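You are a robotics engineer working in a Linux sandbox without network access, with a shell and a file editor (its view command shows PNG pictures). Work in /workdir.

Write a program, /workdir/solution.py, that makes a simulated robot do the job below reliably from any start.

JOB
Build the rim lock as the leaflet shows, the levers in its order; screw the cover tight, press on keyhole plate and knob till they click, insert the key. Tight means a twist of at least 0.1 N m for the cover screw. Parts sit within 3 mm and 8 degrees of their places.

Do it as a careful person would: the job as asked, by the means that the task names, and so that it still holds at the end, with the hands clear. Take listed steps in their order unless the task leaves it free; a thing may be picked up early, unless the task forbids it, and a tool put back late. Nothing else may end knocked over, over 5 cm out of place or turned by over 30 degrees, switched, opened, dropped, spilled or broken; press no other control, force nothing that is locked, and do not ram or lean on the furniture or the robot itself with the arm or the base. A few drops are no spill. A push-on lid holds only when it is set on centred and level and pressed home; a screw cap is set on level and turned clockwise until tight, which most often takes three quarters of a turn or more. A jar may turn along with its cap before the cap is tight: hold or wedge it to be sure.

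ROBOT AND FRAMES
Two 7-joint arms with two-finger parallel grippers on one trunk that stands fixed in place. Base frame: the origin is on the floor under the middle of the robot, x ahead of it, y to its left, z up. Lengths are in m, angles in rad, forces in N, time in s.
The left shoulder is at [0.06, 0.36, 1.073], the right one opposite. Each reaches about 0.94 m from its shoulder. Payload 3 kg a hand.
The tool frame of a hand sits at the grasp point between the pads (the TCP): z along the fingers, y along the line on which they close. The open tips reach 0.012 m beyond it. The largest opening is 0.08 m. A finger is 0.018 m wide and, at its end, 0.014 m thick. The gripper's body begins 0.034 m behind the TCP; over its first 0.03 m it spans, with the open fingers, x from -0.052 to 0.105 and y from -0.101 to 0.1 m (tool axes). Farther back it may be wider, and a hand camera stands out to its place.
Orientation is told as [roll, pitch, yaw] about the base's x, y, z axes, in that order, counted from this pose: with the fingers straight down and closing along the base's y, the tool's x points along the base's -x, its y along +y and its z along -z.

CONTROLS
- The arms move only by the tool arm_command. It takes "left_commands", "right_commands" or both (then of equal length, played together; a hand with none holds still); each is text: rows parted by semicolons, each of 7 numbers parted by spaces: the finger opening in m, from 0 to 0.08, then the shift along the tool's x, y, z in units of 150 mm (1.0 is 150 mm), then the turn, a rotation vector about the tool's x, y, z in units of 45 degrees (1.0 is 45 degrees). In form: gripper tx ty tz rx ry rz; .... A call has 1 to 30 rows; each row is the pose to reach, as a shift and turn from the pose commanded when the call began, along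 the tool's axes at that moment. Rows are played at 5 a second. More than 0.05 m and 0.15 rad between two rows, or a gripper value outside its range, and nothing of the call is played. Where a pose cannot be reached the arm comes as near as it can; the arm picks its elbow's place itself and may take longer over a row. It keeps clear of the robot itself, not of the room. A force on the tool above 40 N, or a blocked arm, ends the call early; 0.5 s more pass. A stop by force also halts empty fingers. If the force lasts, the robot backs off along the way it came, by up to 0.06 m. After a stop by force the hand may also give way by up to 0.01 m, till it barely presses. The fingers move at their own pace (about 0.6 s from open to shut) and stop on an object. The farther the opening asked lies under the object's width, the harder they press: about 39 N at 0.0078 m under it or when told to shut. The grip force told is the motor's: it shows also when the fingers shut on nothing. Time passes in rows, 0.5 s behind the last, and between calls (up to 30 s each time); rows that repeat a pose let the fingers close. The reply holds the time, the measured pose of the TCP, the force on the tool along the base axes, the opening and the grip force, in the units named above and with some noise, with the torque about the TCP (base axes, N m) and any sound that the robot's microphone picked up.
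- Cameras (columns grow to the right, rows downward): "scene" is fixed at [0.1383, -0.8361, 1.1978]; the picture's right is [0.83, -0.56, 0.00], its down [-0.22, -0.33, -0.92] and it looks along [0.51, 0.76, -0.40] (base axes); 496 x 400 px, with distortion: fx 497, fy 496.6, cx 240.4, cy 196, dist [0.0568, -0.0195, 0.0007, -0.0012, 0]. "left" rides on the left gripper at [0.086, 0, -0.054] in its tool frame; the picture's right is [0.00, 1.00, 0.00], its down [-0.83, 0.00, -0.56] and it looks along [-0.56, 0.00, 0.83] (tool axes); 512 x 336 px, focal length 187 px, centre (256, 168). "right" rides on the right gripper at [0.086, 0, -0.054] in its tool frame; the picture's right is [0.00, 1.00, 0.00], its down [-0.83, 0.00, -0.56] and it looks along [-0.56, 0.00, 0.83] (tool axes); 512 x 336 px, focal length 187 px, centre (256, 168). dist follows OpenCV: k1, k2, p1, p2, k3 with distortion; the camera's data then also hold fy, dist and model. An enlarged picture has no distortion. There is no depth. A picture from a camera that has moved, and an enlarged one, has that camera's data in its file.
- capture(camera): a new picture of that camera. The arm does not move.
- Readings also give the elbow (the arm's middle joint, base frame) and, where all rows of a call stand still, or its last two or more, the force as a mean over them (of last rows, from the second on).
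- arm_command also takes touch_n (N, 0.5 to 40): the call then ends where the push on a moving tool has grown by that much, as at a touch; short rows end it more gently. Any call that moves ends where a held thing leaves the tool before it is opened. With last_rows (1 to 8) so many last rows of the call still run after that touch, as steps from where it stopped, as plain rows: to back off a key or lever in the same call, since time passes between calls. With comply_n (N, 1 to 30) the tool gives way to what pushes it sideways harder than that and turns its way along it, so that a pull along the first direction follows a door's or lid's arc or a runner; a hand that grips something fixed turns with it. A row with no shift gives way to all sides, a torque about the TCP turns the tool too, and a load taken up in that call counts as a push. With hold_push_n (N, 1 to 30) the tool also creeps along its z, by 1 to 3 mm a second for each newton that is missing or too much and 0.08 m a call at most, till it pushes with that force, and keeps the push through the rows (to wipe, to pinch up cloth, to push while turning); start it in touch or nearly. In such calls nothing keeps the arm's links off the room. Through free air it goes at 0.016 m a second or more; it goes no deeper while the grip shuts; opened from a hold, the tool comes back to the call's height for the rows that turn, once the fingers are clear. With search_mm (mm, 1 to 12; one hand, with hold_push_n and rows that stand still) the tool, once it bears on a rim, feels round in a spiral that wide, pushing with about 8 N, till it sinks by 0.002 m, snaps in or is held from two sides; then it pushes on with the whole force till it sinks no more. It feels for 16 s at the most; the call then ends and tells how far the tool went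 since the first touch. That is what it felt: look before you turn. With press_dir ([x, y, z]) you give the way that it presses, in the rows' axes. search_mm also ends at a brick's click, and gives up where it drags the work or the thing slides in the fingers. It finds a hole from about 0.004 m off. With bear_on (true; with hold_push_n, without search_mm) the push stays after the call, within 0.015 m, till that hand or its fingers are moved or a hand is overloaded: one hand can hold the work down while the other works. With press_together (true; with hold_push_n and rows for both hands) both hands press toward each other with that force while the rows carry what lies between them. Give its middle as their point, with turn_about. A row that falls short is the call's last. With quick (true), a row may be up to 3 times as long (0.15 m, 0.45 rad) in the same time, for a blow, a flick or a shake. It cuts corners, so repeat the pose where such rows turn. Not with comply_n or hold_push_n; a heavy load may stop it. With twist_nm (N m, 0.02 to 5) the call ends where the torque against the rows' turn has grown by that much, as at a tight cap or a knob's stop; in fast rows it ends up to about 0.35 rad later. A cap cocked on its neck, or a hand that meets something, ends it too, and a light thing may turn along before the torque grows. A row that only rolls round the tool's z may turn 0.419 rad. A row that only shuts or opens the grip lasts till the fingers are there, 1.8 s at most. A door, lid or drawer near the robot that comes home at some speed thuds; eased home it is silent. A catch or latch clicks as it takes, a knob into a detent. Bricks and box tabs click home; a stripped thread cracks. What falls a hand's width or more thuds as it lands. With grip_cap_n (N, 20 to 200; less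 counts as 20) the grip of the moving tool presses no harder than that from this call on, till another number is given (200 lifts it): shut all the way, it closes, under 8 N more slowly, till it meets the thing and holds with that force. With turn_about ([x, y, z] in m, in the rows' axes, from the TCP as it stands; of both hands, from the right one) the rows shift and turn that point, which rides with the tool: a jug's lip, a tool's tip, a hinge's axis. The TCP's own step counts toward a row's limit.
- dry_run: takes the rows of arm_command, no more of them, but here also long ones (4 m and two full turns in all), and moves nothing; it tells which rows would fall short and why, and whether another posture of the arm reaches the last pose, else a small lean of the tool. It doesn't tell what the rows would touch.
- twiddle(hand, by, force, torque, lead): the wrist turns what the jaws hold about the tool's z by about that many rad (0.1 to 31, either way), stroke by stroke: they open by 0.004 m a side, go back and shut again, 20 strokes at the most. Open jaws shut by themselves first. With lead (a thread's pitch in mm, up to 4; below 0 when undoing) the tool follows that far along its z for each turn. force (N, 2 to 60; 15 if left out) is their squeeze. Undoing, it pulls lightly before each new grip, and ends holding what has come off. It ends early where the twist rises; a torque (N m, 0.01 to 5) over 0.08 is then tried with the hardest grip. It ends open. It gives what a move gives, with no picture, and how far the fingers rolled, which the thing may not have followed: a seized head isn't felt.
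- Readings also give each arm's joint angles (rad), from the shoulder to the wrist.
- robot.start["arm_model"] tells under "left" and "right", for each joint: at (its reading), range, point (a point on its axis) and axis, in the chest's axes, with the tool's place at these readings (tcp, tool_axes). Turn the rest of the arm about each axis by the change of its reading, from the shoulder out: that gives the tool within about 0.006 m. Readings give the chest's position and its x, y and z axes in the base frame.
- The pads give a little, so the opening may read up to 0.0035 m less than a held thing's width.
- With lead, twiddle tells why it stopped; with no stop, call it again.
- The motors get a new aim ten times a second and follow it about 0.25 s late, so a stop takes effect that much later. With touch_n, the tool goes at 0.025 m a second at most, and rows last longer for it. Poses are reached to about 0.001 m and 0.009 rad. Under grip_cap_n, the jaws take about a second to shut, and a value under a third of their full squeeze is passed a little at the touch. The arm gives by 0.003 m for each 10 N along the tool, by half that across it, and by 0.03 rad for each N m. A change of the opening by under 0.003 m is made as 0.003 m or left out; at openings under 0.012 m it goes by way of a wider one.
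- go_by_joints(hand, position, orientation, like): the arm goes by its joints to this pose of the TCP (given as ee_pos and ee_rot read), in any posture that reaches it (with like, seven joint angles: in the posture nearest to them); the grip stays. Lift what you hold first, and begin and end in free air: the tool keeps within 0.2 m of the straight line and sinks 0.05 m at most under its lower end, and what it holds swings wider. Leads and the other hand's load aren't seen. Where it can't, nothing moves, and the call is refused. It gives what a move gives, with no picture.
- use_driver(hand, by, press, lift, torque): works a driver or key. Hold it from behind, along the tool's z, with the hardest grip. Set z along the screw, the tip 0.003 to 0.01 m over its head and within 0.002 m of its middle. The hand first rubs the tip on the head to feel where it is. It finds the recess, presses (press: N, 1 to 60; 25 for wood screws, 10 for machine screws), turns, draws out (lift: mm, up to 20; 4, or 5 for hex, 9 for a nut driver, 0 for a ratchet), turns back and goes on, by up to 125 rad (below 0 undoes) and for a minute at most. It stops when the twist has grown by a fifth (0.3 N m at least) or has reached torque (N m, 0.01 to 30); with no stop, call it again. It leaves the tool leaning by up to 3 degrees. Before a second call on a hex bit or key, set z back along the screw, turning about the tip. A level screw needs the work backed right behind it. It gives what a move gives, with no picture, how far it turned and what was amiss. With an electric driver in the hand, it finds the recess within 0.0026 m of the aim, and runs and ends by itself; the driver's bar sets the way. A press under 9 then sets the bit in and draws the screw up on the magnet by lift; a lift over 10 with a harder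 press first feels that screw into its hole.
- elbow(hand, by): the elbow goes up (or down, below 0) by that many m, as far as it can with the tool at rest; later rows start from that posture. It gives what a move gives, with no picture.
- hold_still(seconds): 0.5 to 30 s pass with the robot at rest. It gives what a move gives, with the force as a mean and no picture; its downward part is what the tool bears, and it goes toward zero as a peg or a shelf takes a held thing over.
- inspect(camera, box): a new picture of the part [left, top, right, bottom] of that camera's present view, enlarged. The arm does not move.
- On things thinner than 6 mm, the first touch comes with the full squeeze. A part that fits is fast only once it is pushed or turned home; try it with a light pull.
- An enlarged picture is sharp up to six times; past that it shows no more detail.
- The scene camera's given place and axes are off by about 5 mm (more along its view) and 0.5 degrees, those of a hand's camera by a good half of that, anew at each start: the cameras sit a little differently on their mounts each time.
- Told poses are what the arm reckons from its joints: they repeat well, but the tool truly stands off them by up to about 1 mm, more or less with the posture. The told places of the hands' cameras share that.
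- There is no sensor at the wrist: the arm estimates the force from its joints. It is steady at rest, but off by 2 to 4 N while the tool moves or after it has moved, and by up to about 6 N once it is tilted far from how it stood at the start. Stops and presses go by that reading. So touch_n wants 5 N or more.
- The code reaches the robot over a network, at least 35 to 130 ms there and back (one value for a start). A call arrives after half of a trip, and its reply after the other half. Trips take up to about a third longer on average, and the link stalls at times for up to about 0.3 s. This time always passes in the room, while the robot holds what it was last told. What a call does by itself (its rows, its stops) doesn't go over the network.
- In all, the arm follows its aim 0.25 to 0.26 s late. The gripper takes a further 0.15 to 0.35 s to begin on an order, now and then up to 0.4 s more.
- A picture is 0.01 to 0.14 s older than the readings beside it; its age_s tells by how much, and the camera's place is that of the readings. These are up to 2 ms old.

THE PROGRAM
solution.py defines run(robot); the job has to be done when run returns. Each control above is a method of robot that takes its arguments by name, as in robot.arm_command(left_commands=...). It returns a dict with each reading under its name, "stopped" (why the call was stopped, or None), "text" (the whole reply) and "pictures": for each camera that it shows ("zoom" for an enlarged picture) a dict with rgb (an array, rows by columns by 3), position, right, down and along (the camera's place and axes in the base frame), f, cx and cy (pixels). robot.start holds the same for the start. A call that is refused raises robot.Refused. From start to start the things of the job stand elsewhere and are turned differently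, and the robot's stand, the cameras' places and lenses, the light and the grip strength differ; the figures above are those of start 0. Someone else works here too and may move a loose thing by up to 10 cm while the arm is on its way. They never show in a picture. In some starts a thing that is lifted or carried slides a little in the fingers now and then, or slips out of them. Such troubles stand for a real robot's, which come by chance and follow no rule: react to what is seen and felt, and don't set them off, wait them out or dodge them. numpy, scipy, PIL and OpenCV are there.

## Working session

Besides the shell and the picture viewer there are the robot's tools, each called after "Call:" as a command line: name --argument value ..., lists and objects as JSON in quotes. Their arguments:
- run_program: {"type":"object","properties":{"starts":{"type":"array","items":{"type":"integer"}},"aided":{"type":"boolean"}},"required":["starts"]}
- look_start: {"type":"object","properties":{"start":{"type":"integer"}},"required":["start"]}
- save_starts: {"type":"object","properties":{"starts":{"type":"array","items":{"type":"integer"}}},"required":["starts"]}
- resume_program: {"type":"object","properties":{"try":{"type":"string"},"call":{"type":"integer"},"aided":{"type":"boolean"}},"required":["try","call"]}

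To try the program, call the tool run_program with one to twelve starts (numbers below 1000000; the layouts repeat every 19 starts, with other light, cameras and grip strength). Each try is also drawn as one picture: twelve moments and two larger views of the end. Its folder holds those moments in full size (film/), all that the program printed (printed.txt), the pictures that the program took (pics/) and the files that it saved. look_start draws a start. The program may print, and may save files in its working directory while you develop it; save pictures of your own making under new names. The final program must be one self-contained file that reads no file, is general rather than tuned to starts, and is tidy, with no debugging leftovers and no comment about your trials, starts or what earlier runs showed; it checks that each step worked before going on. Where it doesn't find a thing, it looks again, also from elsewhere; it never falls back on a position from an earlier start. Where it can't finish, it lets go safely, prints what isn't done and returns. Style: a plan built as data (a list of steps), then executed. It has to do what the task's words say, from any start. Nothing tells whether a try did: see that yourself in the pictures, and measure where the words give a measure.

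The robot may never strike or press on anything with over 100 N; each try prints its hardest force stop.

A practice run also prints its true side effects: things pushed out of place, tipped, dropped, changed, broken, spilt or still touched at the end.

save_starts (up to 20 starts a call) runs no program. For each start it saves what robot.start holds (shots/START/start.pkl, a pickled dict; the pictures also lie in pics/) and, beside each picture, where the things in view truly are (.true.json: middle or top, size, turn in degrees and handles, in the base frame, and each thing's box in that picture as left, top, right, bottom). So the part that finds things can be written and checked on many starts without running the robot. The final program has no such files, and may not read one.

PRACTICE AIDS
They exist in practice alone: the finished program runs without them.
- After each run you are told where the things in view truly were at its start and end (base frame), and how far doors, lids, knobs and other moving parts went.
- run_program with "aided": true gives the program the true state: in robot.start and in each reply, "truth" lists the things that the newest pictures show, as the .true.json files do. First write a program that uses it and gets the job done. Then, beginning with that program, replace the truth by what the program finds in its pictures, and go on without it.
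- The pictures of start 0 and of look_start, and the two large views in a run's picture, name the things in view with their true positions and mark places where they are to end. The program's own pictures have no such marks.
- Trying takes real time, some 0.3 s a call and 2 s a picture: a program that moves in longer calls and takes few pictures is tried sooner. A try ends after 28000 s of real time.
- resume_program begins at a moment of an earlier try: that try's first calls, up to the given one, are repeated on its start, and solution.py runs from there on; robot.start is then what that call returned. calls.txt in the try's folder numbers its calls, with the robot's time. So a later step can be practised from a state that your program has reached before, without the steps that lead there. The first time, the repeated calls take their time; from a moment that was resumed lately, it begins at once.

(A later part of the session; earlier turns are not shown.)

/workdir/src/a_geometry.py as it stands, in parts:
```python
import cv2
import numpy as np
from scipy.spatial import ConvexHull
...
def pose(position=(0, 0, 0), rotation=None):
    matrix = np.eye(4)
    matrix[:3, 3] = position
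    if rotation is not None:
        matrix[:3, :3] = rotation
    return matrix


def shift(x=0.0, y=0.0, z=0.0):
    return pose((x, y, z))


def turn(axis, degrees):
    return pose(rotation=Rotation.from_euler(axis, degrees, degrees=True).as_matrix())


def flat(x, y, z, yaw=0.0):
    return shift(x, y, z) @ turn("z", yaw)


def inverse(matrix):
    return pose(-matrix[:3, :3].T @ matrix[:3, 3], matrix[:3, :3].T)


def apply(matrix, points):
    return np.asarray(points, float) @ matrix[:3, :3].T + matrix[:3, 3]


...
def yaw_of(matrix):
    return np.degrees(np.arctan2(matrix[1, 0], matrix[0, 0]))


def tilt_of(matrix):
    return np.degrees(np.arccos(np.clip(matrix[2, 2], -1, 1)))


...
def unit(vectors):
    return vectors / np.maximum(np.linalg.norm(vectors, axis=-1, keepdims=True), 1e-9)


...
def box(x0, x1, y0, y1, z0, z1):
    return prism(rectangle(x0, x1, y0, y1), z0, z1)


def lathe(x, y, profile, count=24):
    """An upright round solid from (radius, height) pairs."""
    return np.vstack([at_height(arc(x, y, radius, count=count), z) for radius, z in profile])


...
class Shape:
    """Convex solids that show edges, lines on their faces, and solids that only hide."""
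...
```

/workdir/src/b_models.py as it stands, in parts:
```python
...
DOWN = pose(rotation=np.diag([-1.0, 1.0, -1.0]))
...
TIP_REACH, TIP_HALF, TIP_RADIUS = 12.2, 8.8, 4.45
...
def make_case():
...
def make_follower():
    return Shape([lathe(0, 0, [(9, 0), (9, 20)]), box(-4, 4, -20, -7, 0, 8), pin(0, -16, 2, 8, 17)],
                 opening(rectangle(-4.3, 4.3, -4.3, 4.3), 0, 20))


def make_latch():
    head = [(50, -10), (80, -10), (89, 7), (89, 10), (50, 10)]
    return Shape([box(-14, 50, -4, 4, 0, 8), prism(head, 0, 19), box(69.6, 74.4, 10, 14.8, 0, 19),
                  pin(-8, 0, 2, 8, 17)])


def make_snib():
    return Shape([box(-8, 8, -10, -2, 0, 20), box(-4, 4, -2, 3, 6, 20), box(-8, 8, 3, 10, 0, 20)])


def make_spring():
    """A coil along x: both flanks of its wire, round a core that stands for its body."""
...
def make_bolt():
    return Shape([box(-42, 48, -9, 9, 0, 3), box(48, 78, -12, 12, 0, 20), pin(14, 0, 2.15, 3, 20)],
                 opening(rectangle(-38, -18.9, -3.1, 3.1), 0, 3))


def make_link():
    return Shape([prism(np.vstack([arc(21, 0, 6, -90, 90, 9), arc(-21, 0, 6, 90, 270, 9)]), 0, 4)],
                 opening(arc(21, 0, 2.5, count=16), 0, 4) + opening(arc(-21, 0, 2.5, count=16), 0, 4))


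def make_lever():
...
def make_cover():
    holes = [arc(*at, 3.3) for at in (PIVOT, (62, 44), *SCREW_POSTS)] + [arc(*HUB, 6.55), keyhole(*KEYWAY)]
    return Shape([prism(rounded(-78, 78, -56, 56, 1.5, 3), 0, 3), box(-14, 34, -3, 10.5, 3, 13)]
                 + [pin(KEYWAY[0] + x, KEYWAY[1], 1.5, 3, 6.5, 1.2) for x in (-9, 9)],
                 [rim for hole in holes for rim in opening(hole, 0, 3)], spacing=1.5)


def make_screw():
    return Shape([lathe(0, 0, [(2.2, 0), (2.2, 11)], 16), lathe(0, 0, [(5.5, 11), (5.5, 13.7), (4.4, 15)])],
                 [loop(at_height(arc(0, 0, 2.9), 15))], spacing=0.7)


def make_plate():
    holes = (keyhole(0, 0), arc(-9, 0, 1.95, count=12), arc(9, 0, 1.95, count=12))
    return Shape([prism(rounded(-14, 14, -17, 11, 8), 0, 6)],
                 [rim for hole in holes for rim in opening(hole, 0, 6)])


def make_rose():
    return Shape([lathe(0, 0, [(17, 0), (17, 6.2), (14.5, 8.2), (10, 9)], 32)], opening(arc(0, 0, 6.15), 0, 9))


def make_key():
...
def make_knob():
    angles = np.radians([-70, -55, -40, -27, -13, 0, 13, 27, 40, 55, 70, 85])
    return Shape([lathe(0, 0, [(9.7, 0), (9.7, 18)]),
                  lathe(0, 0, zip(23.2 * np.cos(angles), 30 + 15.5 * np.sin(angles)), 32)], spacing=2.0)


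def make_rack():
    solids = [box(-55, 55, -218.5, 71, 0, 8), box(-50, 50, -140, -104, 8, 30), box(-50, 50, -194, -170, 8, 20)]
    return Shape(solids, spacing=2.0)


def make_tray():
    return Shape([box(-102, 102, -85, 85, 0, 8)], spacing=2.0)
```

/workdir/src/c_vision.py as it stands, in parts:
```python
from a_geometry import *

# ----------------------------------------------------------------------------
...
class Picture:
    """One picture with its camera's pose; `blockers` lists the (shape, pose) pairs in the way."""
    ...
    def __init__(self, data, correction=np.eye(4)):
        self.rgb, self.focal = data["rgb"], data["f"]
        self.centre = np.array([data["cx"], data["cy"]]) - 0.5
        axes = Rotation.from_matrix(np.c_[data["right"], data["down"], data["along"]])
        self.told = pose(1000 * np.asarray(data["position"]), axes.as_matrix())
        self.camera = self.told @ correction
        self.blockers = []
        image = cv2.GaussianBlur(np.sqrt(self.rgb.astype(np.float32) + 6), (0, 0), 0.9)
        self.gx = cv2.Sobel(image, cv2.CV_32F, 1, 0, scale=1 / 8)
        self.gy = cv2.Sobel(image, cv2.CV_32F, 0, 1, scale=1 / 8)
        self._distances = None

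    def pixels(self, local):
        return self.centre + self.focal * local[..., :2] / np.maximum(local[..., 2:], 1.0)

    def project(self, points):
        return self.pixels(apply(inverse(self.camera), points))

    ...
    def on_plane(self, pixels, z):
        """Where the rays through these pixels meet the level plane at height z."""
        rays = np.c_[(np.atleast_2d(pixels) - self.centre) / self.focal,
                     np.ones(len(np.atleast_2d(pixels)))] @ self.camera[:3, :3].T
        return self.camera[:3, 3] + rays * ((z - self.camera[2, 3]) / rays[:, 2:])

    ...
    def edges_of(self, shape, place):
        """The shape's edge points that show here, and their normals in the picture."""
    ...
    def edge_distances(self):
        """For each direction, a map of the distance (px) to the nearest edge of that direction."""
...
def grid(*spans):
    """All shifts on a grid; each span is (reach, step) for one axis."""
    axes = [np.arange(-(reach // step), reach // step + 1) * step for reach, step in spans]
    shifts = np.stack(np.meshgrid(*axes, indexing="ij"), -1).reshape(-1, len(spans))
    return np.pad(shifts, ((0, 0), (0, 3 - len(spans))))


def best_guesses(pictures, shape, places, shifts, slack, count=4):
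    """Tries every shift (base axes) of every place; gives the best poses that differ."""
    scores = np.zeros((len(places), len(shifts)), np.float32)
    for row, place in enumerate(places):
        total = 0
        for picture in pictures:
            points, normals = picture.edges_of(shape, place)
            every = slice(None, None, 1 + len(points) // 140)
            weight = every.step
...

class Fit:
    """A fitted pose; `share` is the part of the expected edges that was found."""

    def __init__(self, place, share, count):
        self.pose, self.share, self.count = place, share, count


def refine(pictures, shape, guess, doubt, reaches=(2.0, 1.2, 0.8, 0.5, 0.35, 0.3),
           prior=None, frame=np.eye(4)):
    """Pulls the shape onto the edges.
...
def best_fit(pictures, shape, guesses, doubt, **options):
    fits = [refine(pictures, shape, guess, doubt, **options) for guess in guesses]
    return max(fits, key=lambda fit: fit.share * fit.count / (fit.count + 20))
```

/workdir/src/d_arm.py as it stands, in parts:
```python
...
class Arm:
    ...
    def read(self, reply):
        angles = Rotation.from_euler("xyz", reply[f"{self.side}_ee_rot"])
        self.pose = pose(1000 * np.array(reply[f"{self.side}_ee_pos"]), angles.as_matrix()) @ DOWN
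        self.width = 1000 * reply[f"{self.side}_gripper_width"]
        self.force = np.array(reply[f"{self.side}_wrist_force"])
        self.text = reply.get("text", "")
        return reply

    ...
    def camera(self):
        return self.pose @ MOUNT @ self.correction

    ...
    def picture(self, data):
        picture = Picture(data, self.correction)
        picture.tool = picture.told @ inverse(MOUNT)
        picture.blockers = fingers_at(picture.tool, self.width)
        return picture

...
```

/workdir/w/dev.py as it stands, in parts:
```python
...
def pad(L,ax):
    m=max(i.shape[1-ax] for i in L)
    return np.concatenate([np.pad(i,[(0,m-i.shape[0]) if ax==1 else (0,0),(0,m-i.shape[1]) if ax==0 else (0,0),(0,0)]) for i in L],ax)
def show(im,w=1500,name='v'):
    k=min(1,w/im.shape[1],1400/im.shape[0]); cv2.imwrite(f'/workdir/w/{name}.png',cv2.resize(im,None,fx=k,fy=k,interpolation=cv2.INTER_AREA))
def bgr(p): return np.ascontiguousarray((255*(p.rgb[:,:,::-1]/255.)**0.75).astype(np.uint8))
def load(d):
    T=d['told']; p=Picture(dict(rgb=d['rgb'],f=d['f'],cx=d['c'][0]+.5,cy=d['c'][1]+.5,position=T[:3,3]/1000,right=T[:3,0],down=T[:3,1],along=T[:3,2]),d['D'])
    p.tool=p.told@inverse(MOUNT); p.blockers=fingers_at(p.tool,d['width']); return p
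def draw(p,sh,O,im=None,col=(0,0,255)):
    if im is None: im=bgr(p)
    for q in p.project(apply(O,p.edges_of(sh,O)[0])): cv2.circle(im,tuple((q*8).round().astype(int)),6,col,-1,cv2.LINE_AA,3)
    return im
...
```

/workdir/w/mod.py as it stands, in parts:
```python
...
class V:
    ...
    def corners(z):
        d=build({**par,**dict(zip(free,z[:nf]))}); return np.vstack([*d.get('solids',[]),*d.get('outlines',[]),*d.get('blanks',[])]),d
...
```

View /workdir/w/v.png

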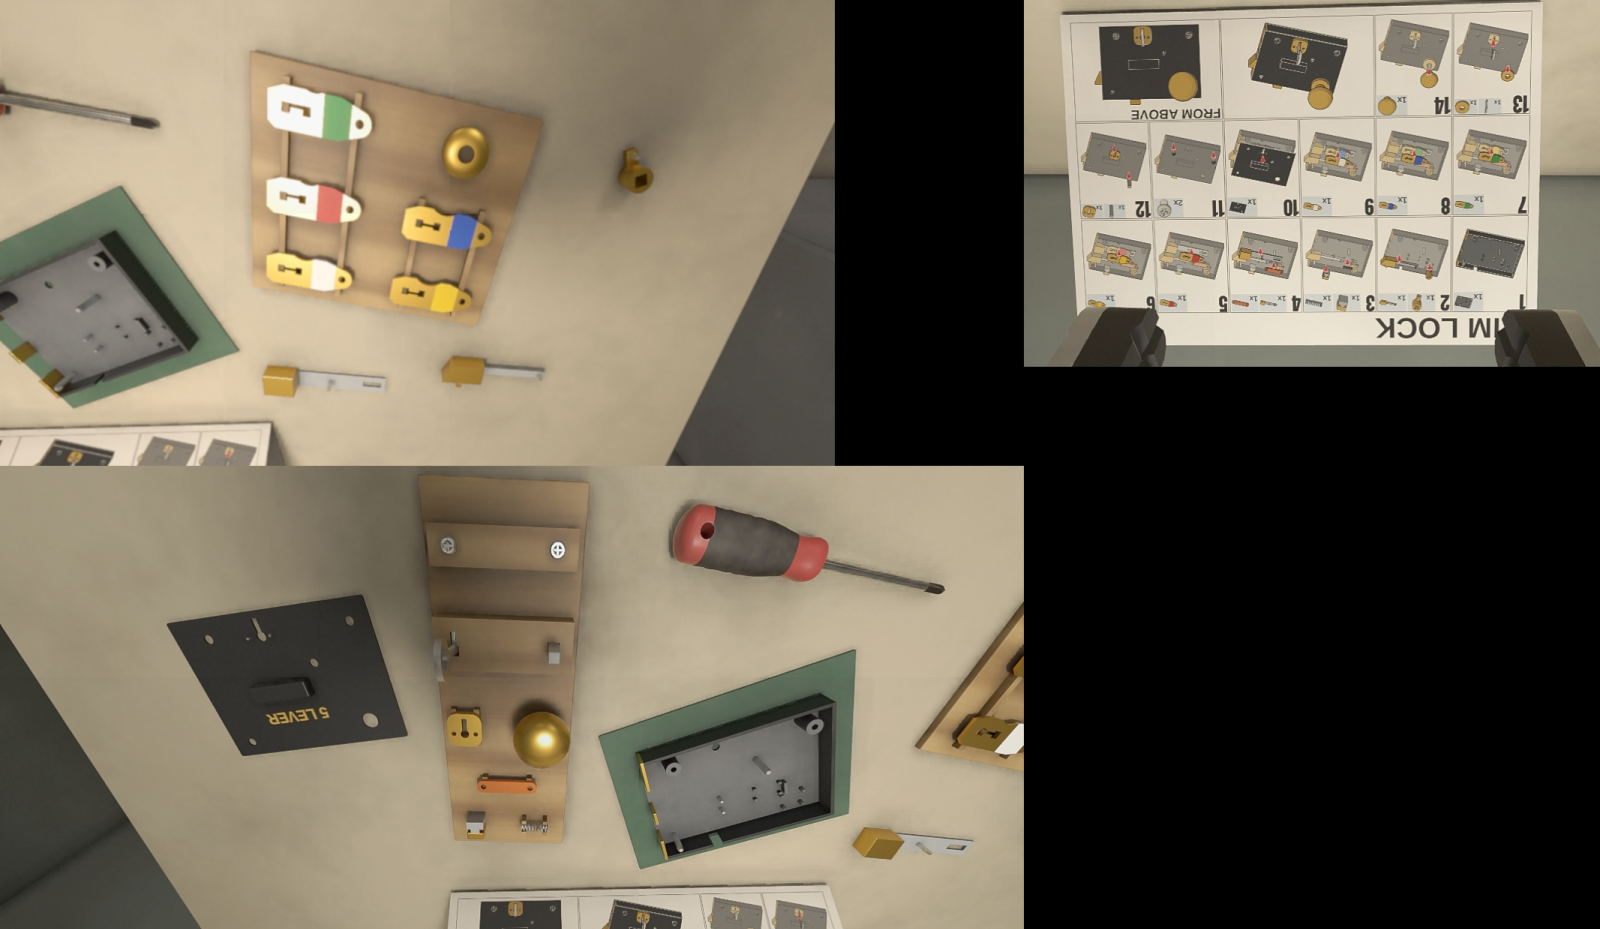

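```bash
cd /workdir/w && python3 - <<'E'
from dev import *
o=pickle.load(open('../runs/010_start0/survey.pkl','rb'))
Lp,Rp,Fp=[load(o[k]) for k in o]
k=1365/1024
def P(p,uv,z): return p.on_plane(np.array(uv,float)*k,z)
C=flat(783,-74,743,-69)
print('mat',apply(inverse(C),P(Rp,[(856,650-466),(849,814-466),(641,868-466),(599,737-466)],743)))
red=flat(678,149,748,-101)
print('tray',apply(inverse(red),P(Lp,[(251,51),(542,119),(479,325),(252,287)],748)))
print('driver',P(Rp,[(943,589-466),(826,564-466),(674,532-466)],752),P(Rp,[(706,503-466),(696,565-466)],755))
# leaflet: triangulate foot corners
def ray(p,uv):
    d=p.camera[:3,:3]@np.r_[(np.array(uv)-p.centre)/p.focal,1]; return p.camera[:3,3],unit(d)
def tri(R):
    A=sum(np.eye(3)-np.outer(d,d) for c,d in R); b=sum((np.eye(3)-np.outer(d,d))@c for c,d in R); return np.linalg.solve(A,b)
print('foot L',tri([ray(Lp,np.array((271,423))*k),ray(Rp,np.array((829,885-466))*k),ray(Fp,np.array((1540-1024,2))*k)]))
print('foot R',P(Rp,[(451,892-466)],745),P(Fp,[(1060-1024,11)],745))
v=pickle.load(open('../runs/003_start0/leaf.pkl','rb')); q=Picture(v,o['right']['D']); print(q.rgb.shape)
kk=q.rgb.shape[1]/1992
for nm,a,b in [('top L',(1893,1222),(1529,340)),('top R',(73,1222),(1079,346)),('g1',(1844,1083),(1526,310)),('g2',(1229,1085),(1375,311)),('g3',(113,1089),(1081,314)),('g4',(1818,325),(1533,116)),('g5',(133,361),(1074,123)),('g6',(672,352),(1224,120))]:
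    print(nm,tri([ray(q,np.array(a)*kk),ray(Fp,np.array((b[0]-1024,b[1]))*k)]))
im=bgr(Rp)[20:220,860:1300]
v=[Picture(pickle.load(open(f'../runs/007_start0/driver_{i}.pkl','rb')),o['right']['D']) for i in range(2)]
def ortho(p,O,z,x0,x1,y0,y1,k=4):
    X,Y=np.meshgrid(x0+(np.arange(int((x1-x0)*k)))/k,y1-(np.arange(int((y1-y0)*k)))/k)
    u=p.project(apply(O,np.dstack([X,Y,np.full_like(X,z)]))).astype(np.float32); im=cv2.remap(bgr(p),u[...,0],u[...,1],cv2.INTER_LINEAR)
    for x in np.arange(np.ceil(x0/20)*20,x1,20):
        cv2.putText(im,'%g'%x,(int((x-x0)*k)-8,12),0,0.4,(255,0,0),1)
        for y in np.arange(np.ceil(y0/10)*10,y1,10): cv2.drawMarker(im,(int((x-x0)*k),int((y1-y)*k)),(255,255,0),cv2.MARKER_CROSS,5)
    return im
a=P(Rp,[(943,589-466)],743)[0]; b=P(Rp,[(674,532-466)],757)[0]
O=flat(b[0],b[1],740,np.degrees(np.arctan2(*(a-b)[1::-1]))); print(O)
show(pad([ortho(Rp,O,15,-15,225,-30,30),ortho(v[0],O,15,-15,225,-30,30),ortho(v[1],O,15,-15,225,-30,30)],0))
E
```

```text
mat [[-106.46  -80.75    0.  ]
 [-105.52   82.95    0.  ]
 [ 102.81   79.12    0.  ]
 [ 102.5   -82.17    0.  ]]
tray [[  49.72  -85.69    0.  ]
 [-150.82  -84.78    0.  ]
 [-153.05   83.48    0.  ]
 [  52.76   84.25    0.  ]]
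driver [[ 626.47   34.36  752.  ]
 [ 611.67  -54.15  752.  ]
 [ 593.89 -162.07  752.  ]] [[ 578.58 -145.14  755.  ]
 [ 612.46 -144.44  755.  ]]
foot L [913.05  65.97 746.56]
foot R [[ 928.79 -351.36  745.  ]] [[ 925.1  -349.62  745.  ]]
(1296, 1992, 3)
top L [1043.53   58.16 1005.71]
top R [1082.49 -348.97 1005.71]
g1 [1049.22   63.18  978.35]
g2 [1081.24  -69.44  973.45]
g3 [1092.88 -360.63  974.18]
g4 [959.89  61.47 830.58]
g5 [ 975.48 -342.03  827.43]
g6 [ 972.89 -207.88  826.19]
[[   0.16   -0.99    0.    593.93]
 [   0.99    0.16    0.   -163.34]
 [   0.      0.      1.    740.  ]
 [   0.      0.      0.      1.  ]]
```

View /workdir/w/v.png

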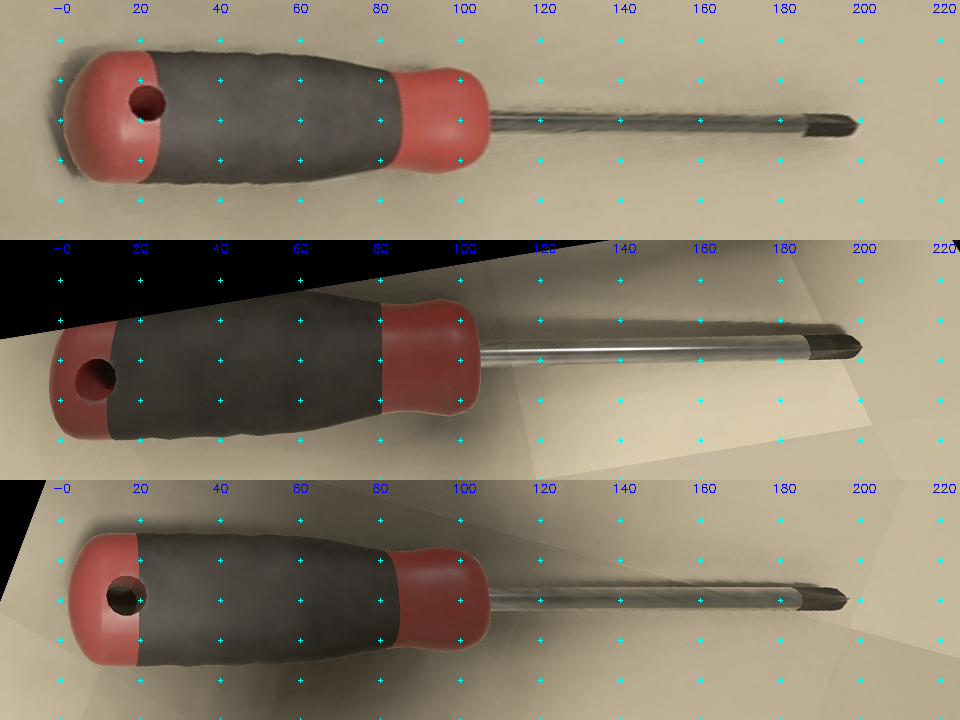

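```bash
cd /workdir && python3 - <<'E'
s=open('src/b_models.py').read()
s=s[:s.index('def make_rack():')]
s+='''def make_rack():
    solids = [box(-55, 55, -218.5, 71, 0, 8), box(-50, 50, -140, -104, 8, 30), box(-50, 50, -194, -170, 8, 20)]
    return Shape(solids, spacing=2.0)


def make_screwdriver():
    def round_bar(profile):
        return apply(shift(-90, 0, 14.5) @ turn("y", 90), lathe(0, 0, profile, 16))

    return Shape([round_bar([(7, 1), (13, 5), (16.5, 14), (16.5, 58), (12, 85)]),
                  round_bar([(12, 85), (13, 98), (10, 105), (5, 107)]),
                  round_bar([(2.8, 107), (2.8, 194), (1, 198)])], spacing=2.0)


LEANING = turn("y", 30) @ turn("z", -90) @ turn("x", 90)


def make_leaflet():
    """The sheet as it leans; LEANING maps its face (x to the right, y upward) to its foot."""
    return Shape([apply(LEANING, box(-210, 210, 0, 297, -2, 0))], spacing=3.0)


@dataclass
class Grip:
    """Where the pads go, in the part's frame; `across` is the direction in which they close."""
    x: float
    y: float
    across: float
    width: float
    tips: float
    top: float
    round: bool = False

    def tool(self, flip, lean):
        """The tool's pose in the part's frame, leaning about the closing direction."""
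        angle = np.radians(lean)
        corner = np.array([(TIP_HALF - TIP_RADIUS) * np.sign(lean), TIP_REACH - TIP_RADIUS])
        height = self.tips + TIP_RADIUS + corner @ (np.sin(angle), np.cos(angle))
        aside = np.tan(angle) * (height - (max(self.tips, 0) + self.top) / 2)
        return (flat(self.x, self.y, height, self.across - 90 + flip) @ DOWN
                @ shift(x=-aside) @ turn("y", lean))


@dataclass
class Kind:
    """A kind of thing; it looks alike every `period` degrees of yaw (0: at any yaw)."""
    shape: Shape
    period: float = 360.0
    grips: tuple = ()


LEVER_COLOURS = ("red", "yellow", "green", "blue", "white")
LEVER = Kind(make_lever(), 360, (Grip(20, 0, 90, 26, 0.6, 3),))
SCREW = Kind(make_screw(), 0, (Grip(0, 0, 0, 11, 11.4, 15, True),))
KINDS = {
    "case": Kind(make_case()),
    "follower": Kind(make_follower(), 360, (Grip(0, 0, 0, 18, 9, 20, True),)),
    "latch": Kind(make_latch(), 360, (Grip(69.5, 3.5, 0, 39, 9.5, 19),)),
    "snib": Kind(make_snib(), 360, (Grip(0, 0, 90, 20, 10, 20), Grip(0, -11, 0, 16, 10, 20))),
    "spring": Kind(make_spring(), 180, (Grip(0, 0, 90, 8, 0.8, 8),)),
    "bolt": Kind(make_bolt(), 360, (Grip(63, 0, 0, 30, 6, 20),)),
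    "link": Kind(make_link(), 180, (Grip(0, 0, 90, 12, -1.5, 4), Grip(0, 0, 90, 12, 0.6, 4))),
    **{f"{colour} lever": LEVER for colour in LEVER_COLOURS},
    "cover": Kind(make_cover(), 360, (Grip(0, 3.75, 90, 13.5, 4, 13), Grip(10, 3.75, 0, 48, 4, 13))),
    "first screw": SCREW,
    "second screw": SCREW,
    "spindle": Kind(Shape([box(-4, 4, -4, 4, 0, 50)]), 90, (Grip(0, 0, 0, 8, 36, 50),)),
    "keyhole plate": Kind(make_plate(), 360, (Grip(0, -3, 0, 28, 0.8, 6), Grip(0, -3, 90, 28, 0.8, 6))),
    "rose": Kind(make_rose(), 0, (Grip(0, 0, 0, 34, 0.8, 6.2, True),)),
    "key": Kind(make_key(), 360, (Grip(0, 0, 0, 4.5, 54, 72),)),
    "knob": Kind(make_knob(), 90, (Grip(0, 0, 0, 46.4, 21.3, 38.7, True),)),
    "rack": Kind(make_rack()),
    "tray": Kind(Shape([box(-102, 102, -85, 85, 0, 8)], spacing=2.0), 180),
    "mat": Kind(Shape([box(-104, 104, -81, 81, 0, 3)], spacing=2.0), 180),
    "screwdriver": Kind(make_screwdriver()),
    "leaflet": Kind(make_leaflet()),
}

RACK_PLACES = {
    "knob": flat(-30, -54, 8), "link": flat(0, 0, 16), "keyhole plate": flat(34, -50.8, 16),
    "snib": flat(30, 44.2, 8), "spring": flat(-25, 44, 15), "spindle": flat(-36.4, -122, 8),
    "key": flat(36, -117.8, 8) @ turn("x", 3),
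    "first screw": flat(36, -182, 9), "second screw": flat(-36, -182, 9),
}
'''
s=s.replace("from a_geometry import *\n","from a_geometry import *\n",1)
open('src/b_models.py','w').write(s)
g=open('src/a_geometry.py').read()
g=g.replace("import cv2\n","from dataclasses import dataclass\n\nimport cv2\n",1)
open('src/a_geometry.py','w').write(g)

s=open('src/c_vision.py').read()
a=s.index('def best_guesses'); b=s.index('class Fit:')
s=s[:a]+'''def edge_support(picture, shape, place, shifts, slack):
    """For each shift of the place: how many of the shape's edge points meet an edge, and of how many."""
    points, normals = picture.edges_of(shape, place)
    total = len(points)
    if not total:
        return np.zeros(len(shifts)), 0
    maps = picture.edge_distances()
    local = apply(inverse(picture.camera) @ place, points).astype(np.float32)
    moves = (shifts @ picture.camera[:3, :3]).astype(np.float32)
    which = np.round(np.arctan2(normals[:, 1], normals[:, 0]) / np.pi * len(maps)).astype(int) % len(maps)
    spread = max(1.0, slack * picture.focal / np.median(local[:, 2]))
    support, kept = np.zeros(len(shifts)), np.arange(len(shifts))
    for count in (24, 160):
        some = np.unique(np.linspace(0, total - 1, count).astype(int))
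        pixels = np.rint(picture.pixels(local[some] + moves[kept, None])).astype(np.int32)
        u = np.clip(pixels[..., 0], 0, maps.shape[2] - 1)
        v = np.clip(pixels[..., 1], 0, maps.shape[1] - 1)
        near = 1 / (1 + (maps[which[some], v, u] / spread) ** 2) ** 2
        mean = np.where((u == pixels[..., 0]) & (v == pixels[..., 1]), near, 0.15).mean(1)
        support[kept] = mean * (0.8 if count == 24 else 1)
        kept = kept[np.argsort(-mean)[:150 + len(shifts) // 30]]
    return support * total, total


def best_guesses(pictures, shape, places, shifts, slack, count=4):
    """Tries every shift (base axes) of every place; gives the best poses that differ."""
    scores = np.zeros((len(places), len(shifts)), np.float32)
    for row, place in enumerate(places):
        support, totals = zip(*(edge_support(picture, shape, place, shifts, slack) for picture in pictures))
        scores[row] = sum(support) / (sum(totals) + 10)
    guesses = []
    probe = shape.corners[:: 1 + len(shape.corners) // 20]
    for index in np.argsort(-scores, axis=None)[:100 * count]:
        row, column = np.unravel_index(index, scores.shape)
        guess = pose(shifts[column]) @ places[row]
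        if all(np.abs(apply(guess, probe) - apply(other, probe)).max() > 2.5 * slack
               for other in guesses):
            guesses.append(guess)
        if len(guesses) == count:
            break
    return guesses


'''+s[b:]
s=s.replace('''        self.pose, self.share, self.count = place, share, count
''','''        self.pose, self.share, self.count = place, share, count
        self.score = share * count / (count + 20)
''').replace("key=lambda fit: fit.share * fit.count / (fit.count + 20))","key=lambda fit: fit.score)")
s=s.replace("return self.centre + self.focal * local[..., :2] / np.maximum(local[..., 2:], 1.0)","return self.centre + local[..., :2] * (self.focal / np.maximum(local[..., 2:], 1))")
s=s.replace('self.centre = np.array([data["cx"], data["cy"]]) - 0.5','self.centre = np.array([data["cx"], data["cy"]], np.float32) - 0.5')
s=s.replace('self.rgb, self.focal = data["rgb"], data["f"]','self.rgb, self.focal = data["rgb"], float(data["f"])')
s+='''

def search(picture, kind, area, heights, rests=(np.eye(4),), count=6):
    """Fits of a kind of thing anywhere in an area (x0, x1, y0, y1), the best first."""
    shape = kind.shape
    slack = float(np.clip(shape.radius / 14, 1.5, 6))
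    step = np.degrees(2 * slack / shape.radius)
    cells = np.maximum(np.round(np.diff(area)[::2] / max(170, 2.5 * shape.radius)), 1).astype(int)
    reach = np.diff(area)[::2] / cells / 2
    shifts = grid((reach[0] + slack, 1.5 * slack), (reach[1] + slack, 1.5 * slack))
    places = []
    for rest in rests:
        period = kind.period if tilt_of(rest) % 180 < 1 else 360
        yaws = np.linspace(0, period, int(period / step) + 1, endpoint=False)
        centred = shift(*-apply(rest, shape.middle)[:2]) @ rest
        places += [flat(area[0] + (2 * i + 1) * reach[0], area[2] + (2 * j + 1) * reach[1], z, yaw) @ centred
                   for i in range(cells[0]) for j in range(cells[1]) for z in heights for yaw in yaws]
    reaches = (2 * slack, 1.5 * slack, slack, 1.2, 0.8, 0.6)
    fits = [refine([picture], shape, guess, [10, 10, 0.5, 0.2, 0.2, 10], reaches, frame=level_frame(guess))
            for guess in best_guesses([picture], shape, places, shifts, slack, count)]
    return sorted(fits, key=lambda fit: -fit.score)


def level_frame(place):
    """The base's axes, told in the frame of a thing at this pose."""
    return pose(rotation=place[:3, :3].T)
'''
open('src/c_vision.py','w').write(s)
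E
cat > w/t_find.py <<'E'
from dev import *
o=pickle.load(open(sys.argv[1],'rb'))
Lp,Rp,Fp=[load(o[k]) for k in o]; ims={id(Lp):bgr(Lp),id(Rp):bgr(Rp)}
L=(570,970,0,470); R=(570,970,-580,30)
for n,p,area,z,c in [('case',Rp,R,743,4),('cover',Rp,R,740,4),('rack',Rp,R,740,4),('mat',Rp,R,740,4),('screwdriver',Rp,R,740,4),('tray',Lp,L,740,4),('bolt',Lp,L,740,6),('latch',Lp,L,740,6),('red lever',Lp,L,756,12),('follower',Lp,L,740,6),('rose',Lp,L,748,6)]:
    t=time.time(); F=search(p,KINDS[n],area,[z],count=c)
    print(n,round(time.time()-t,1),[(apply(f.pose,KINDS[n].shape.middle).round(1).tolist(),round(yaw_of(f.pose)),round(f.score,2)) for f in F[:(8 if c>6 else 3)]])
    for f in F[:(7 if c>6 else 1)]: draw(p,KINDS[n].shape,f.pose,ims[id(p)])
    if n=='rack':
        for m,T in RACK_PLACES.items():
            sh=KINDS[m].shape; g=F[0].pose@T; p.blockers=[(KINDS['rack'].shape,F[0].pose)]
            f=best_fit([p],sh,best_guesses([p],sh,[g],grid((4,.8),(4,.8)),0.8,2),[2,2,.3,.3,.3,3]); print('   ',m,(inverse(g)@f.pose)[:3,3],round(f.share,2),f.count); draw(p,sh,f.pose,ims[id(p)])
        p.blockers=[]
show(pad(list(ims.values()),0))
E
cd w && python3 t_find.py ../runs/010_start0/survey.pkl 2>&1 | sed 's/np.float64//g'
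```

```text
case 2.6 [([782.6, -73.0, 758.0], -69, (0.78)), ([782.6, -73.0, 758.0], -69, (0.78)), ([760.3, -278.4, 758.1], 0, (0.21))]
cover 1.0 [([698.0, -453.0, 745.8], -83, (0.67)), ([768.6, -276.6, 746.4], -177, (0.2)), ([724.7, -282.8, 746.5], -4, (0.17))]
rack 0.8 [([711.0, -279.1, 755.1], -92, (0.86)), ([711.0, -279.1, 755.1], -92, (0.86)), ([760.6, -280.6, 755.1], -92, (0.41))]
    knob [-0.07 -0.24 -0.02] 0.9 65
    link [-0.06  0.08  0.01] 0.79 120
    keyhole plate [ 0.02 -0.13 -0.01] 0.87 203
    snib [-0.08 -0.03 -0.04] 0.67 125
    spring [-3.46 -1.25 -0.  ] 0.29 52
    spindle [ 0.21 -3.41 -0.  ] 0.56 18
    key [ 0.29 -0.17  0.  ] 0.7 98
    first screw [0.02 0.04 0.  ] 0.71 70
    second screw [0.01 0.01 0.01] 0.78 80
mat 0.3 [([782.0, -74.2, 742.6], 111, (0.78)), ([782.0, -74.2, 742.5], 111, (0.76)), ([786.5, -85.6, 742.1], 110, (0.54))]
screwdriver 0.6 [([609.8, -67.4, 754.5], 80, (0.46)), ([925.1, -167.1, 754.5], -97, (0.26)), ([744.2, -319.9, 754.5], -180, (0.2))]
tray 0.5 [([687.5, 198.1, 743.6], 79, (0.71)), ([681.1, 172.3, 744.2], 78, (0.48)), ([687.7, 199.7, 743.8], 79, (0.4))]
bolt 0.9 [([856.5, 133.3, 749.8], -97, (0.66)), ([936.7, -2.3, 750.0], 80, (0.22)), ([749.3, 185.7, 750.1], -98, (0.19))]
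latch 1.0 [([844.2, 302.5, 749.3], -95, (0.73)), ([844.2, 302.5, 749.3], -95, (0.73)), ([738.5, 276.1, 749.5], -5, (0.2))]
red lever 1.4 [([697.6, 249.2, 757.8], -101, (0.7)), ([754.3, 237.7, 757.5], -102, (0.68)), ([733.9, 135.7, 757.6], -102, (0.65)), ([733.9, 135.7, 757.5], -102, (0.65)), ([620.1, 159.4, 757.8], -102, (0.57)), ([677.2, 147.7, 757.5], -102, (0.54)), ([677.2, 147.7, 757.5], -102, (0.53)), ([752.8, 238.1, 757.4], -105, (0.43))]
follower 2.3 [([657.0, 387.1, 749.9], -71, (0.63)), ([660.3, 394.3, 749.9], -164, (0.37)), ([656.2, 388.9, 749.9], -89, (0.37))]
rose 0.1 [([644.5, 260.0, 752.4], 0, (0.69)), ([644.5, 260.0, 752.4], 0, (0.69)), ([959.7, 25.9, 752.5], 0, (0.23))]
```

```bash
cd /workdir/w && cat > t_spring.py <<'E'
from dev import *
o=pickle.load(open('../runs/010_start0/survey.pkl','rb')); D=o['right']['D']
RK=flat(784.98,-281.45,739.8,-91.84)
ps=[Picture(pickle.load(open(f'../runs/006_start0/{n}.pkl','rb')),D) for n in ['rackB_top']]+[load(o['right'])]
def mk(pitch,hand,ph,R=3.55,L=12.45,fl=0.55):
    along = np.linspace(-L, L, 9 * 12 + 1)
    angle = hand*2 * np.pi * along / pitch+ph
    outward = np.c_[np.zeros_like(along), np.cos(angle), np.sin(angle)]
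    wire = np.outer(along, (1, 0, 0)) + R * outward + (0, 0, 4)
    core = apply(shift(z=4) @ turn("y", 90), lathe(0, 0, [(3.3, -13), (3.3, 13)], 12))
    return Shape(lines=[(wire + (flank, 0, 0), outward) for flank in (-fl, fl)], blanks=[core])
res=[]
for pitch in (2.7,2.8,2.9,3.0):
  for hand in(1,-1):
    for ph in range(0,360,45):
        sh=mk(pitch,hand,np.radians(ph)); g=RK@flat(-26,44,15)
        f=best_fit(ps[:1],sh,best_guesses(ps[:1],sh,[g],grid((1,.3),(1,.3)),0.3,2),[.3,.3,.2,.1,.1,.5],reaches=(.5,.4,.3,.25,.2)); res.append((f.share,pitch,hand,ph,(inverse(RK)@f.pose)[:3,3].round(2),f,sh))
res.sort(key=lambda r:-r[0])
for r in res[:6]: print(r[:5])
f,sh=res[0][5:]; p=ps[0]; im=draw(p,sh,f.pose); u=p.project(apply(f.pose,[(0,0,4)]))[0].astype(int)
A=cv2.resize(im[u[1]-110:u[1]+110,u[0]-150:u[0]+150],None,fx=2.5,fy=2.5,interpolation=cv2.INTER_CUBIC)
for z in (22,23,24): print(z,apply(inverse(RK),p.on_plane(u+np.array([(172,119),(215,119),(215,151),(380,125),(417,158),(166,229),(201,258),(356,235),(392,264)])/1.25-150+np.array([88/1.25*-1,0]),739.8+z))[:,:2].round(1).tolist())
Fp=load(o['leaf']); sh=KINDS['leaflet'].shape
g=[flat(920,-142,745,y) for y in range(-10,11,2)]
f=best_fit([Fp],sh,best_guesses([Fp],sh,g,grid((20,3),(20,3),(6,3)),3),[10,10,5,.3,3,3],reaches=(5,4,3,2,1,1)); print(f.pose,f.share)
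W=f.pose@LEANING; k=1.8
X,Y=np.meshgrid(-215+np.arange(int(430*k))/k,302-np.arange(int(307*k))/k); u=Fp.project(apply(W,np.dstack([X,Y,0*X]))).astype(np.float32)
B=cv2.remap(bgr(Fp),u[...,0],u[...,1],cv2.INTER_LINEAR)
gr=B.mean(2); 
from scipy.signal import find_peaks
print('rows',(302-find_peaks(-gr[:,40:-40].mean(1)+cv2.blur(gr[:,40:-40].mean(1),(1,9)).ravel(),height=6)[0]/k).round(1)); c=gr[100:380].mean(0); print('cols',(-215+find_peaks(-c+cv2.blur(c,(1,9)).ravel(),height=6)[0]/k).round(1))
show(pad([A,B],1))
E
python3 t_spring.py 2>&1 | sed 's/np.float64//g'
```

```text
((0.6931818181818182), 3.0, 1, 270, array([-26.09,  43.74,  14.99]))
((0.6839080459770115), 3.0, 1, 0, array([-25.38,  44.  ,  14.96]))
((0.675392670157068), 3.0, 1, 45, array([-25.01,  44.  ,  14.95]))
((0.6634615384615384), 3.0, 1, 180, array([-26.88,  43.97,  14.96]))
((0.6382978723404256), 3.0, 1, 225, array([-26.44,  43.67,  14.98]))
((0.6255707762557078), 3.0, 1, 315, array([-25.72,  43.76,  14.98]))
22 [[-14.5, 35.1], [-18.7, 34.9], [-19.0, 38.3], [-34.6, 34.9], [-38.9, 38.3], [-14.9, 47.3], [-18.8, 50.5], [-34.3, 47.2], [-38.5, 50.4]]
23 [[-14.4, 34.7], [-18.5, 34.5], [-18.9, 37.9], [-34.4, 34.4], [-38.6, 37.8], [-14.8, 46.7], [-18.7, 49.9], [-34.0, 46.6], [-38.2, 49.8]]
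24 [[-14.3, 34.2], [-18.4, 34.0], [-18.7, 37.4], [-34.1, 34.0], [-38.3, 37.3], [-14.7, 46.1], [-18.5, 49.3], [-33.7, 46.0], [-37.9, 49.2]]
[[   1.     -0.04   -0.    930.61]
 [   0.04    1.     -0.   -139.18]
 [   0.      0.      1.    746.61]
 [   0.      0.      0.      1.  ]] 0.965034965034965
rows [298.1 273.1 265.9 250.9 178.1 177.   88.7  87.6  78.7  67.6   3.7  -0.8]
cols [-210.6 -200.6 -133.9 -132.8  -65.6  -63.9    3.3    4.4    8.9   17.2   71.7   72.8   76.7  140.   141.7  145.6  208.9]
```

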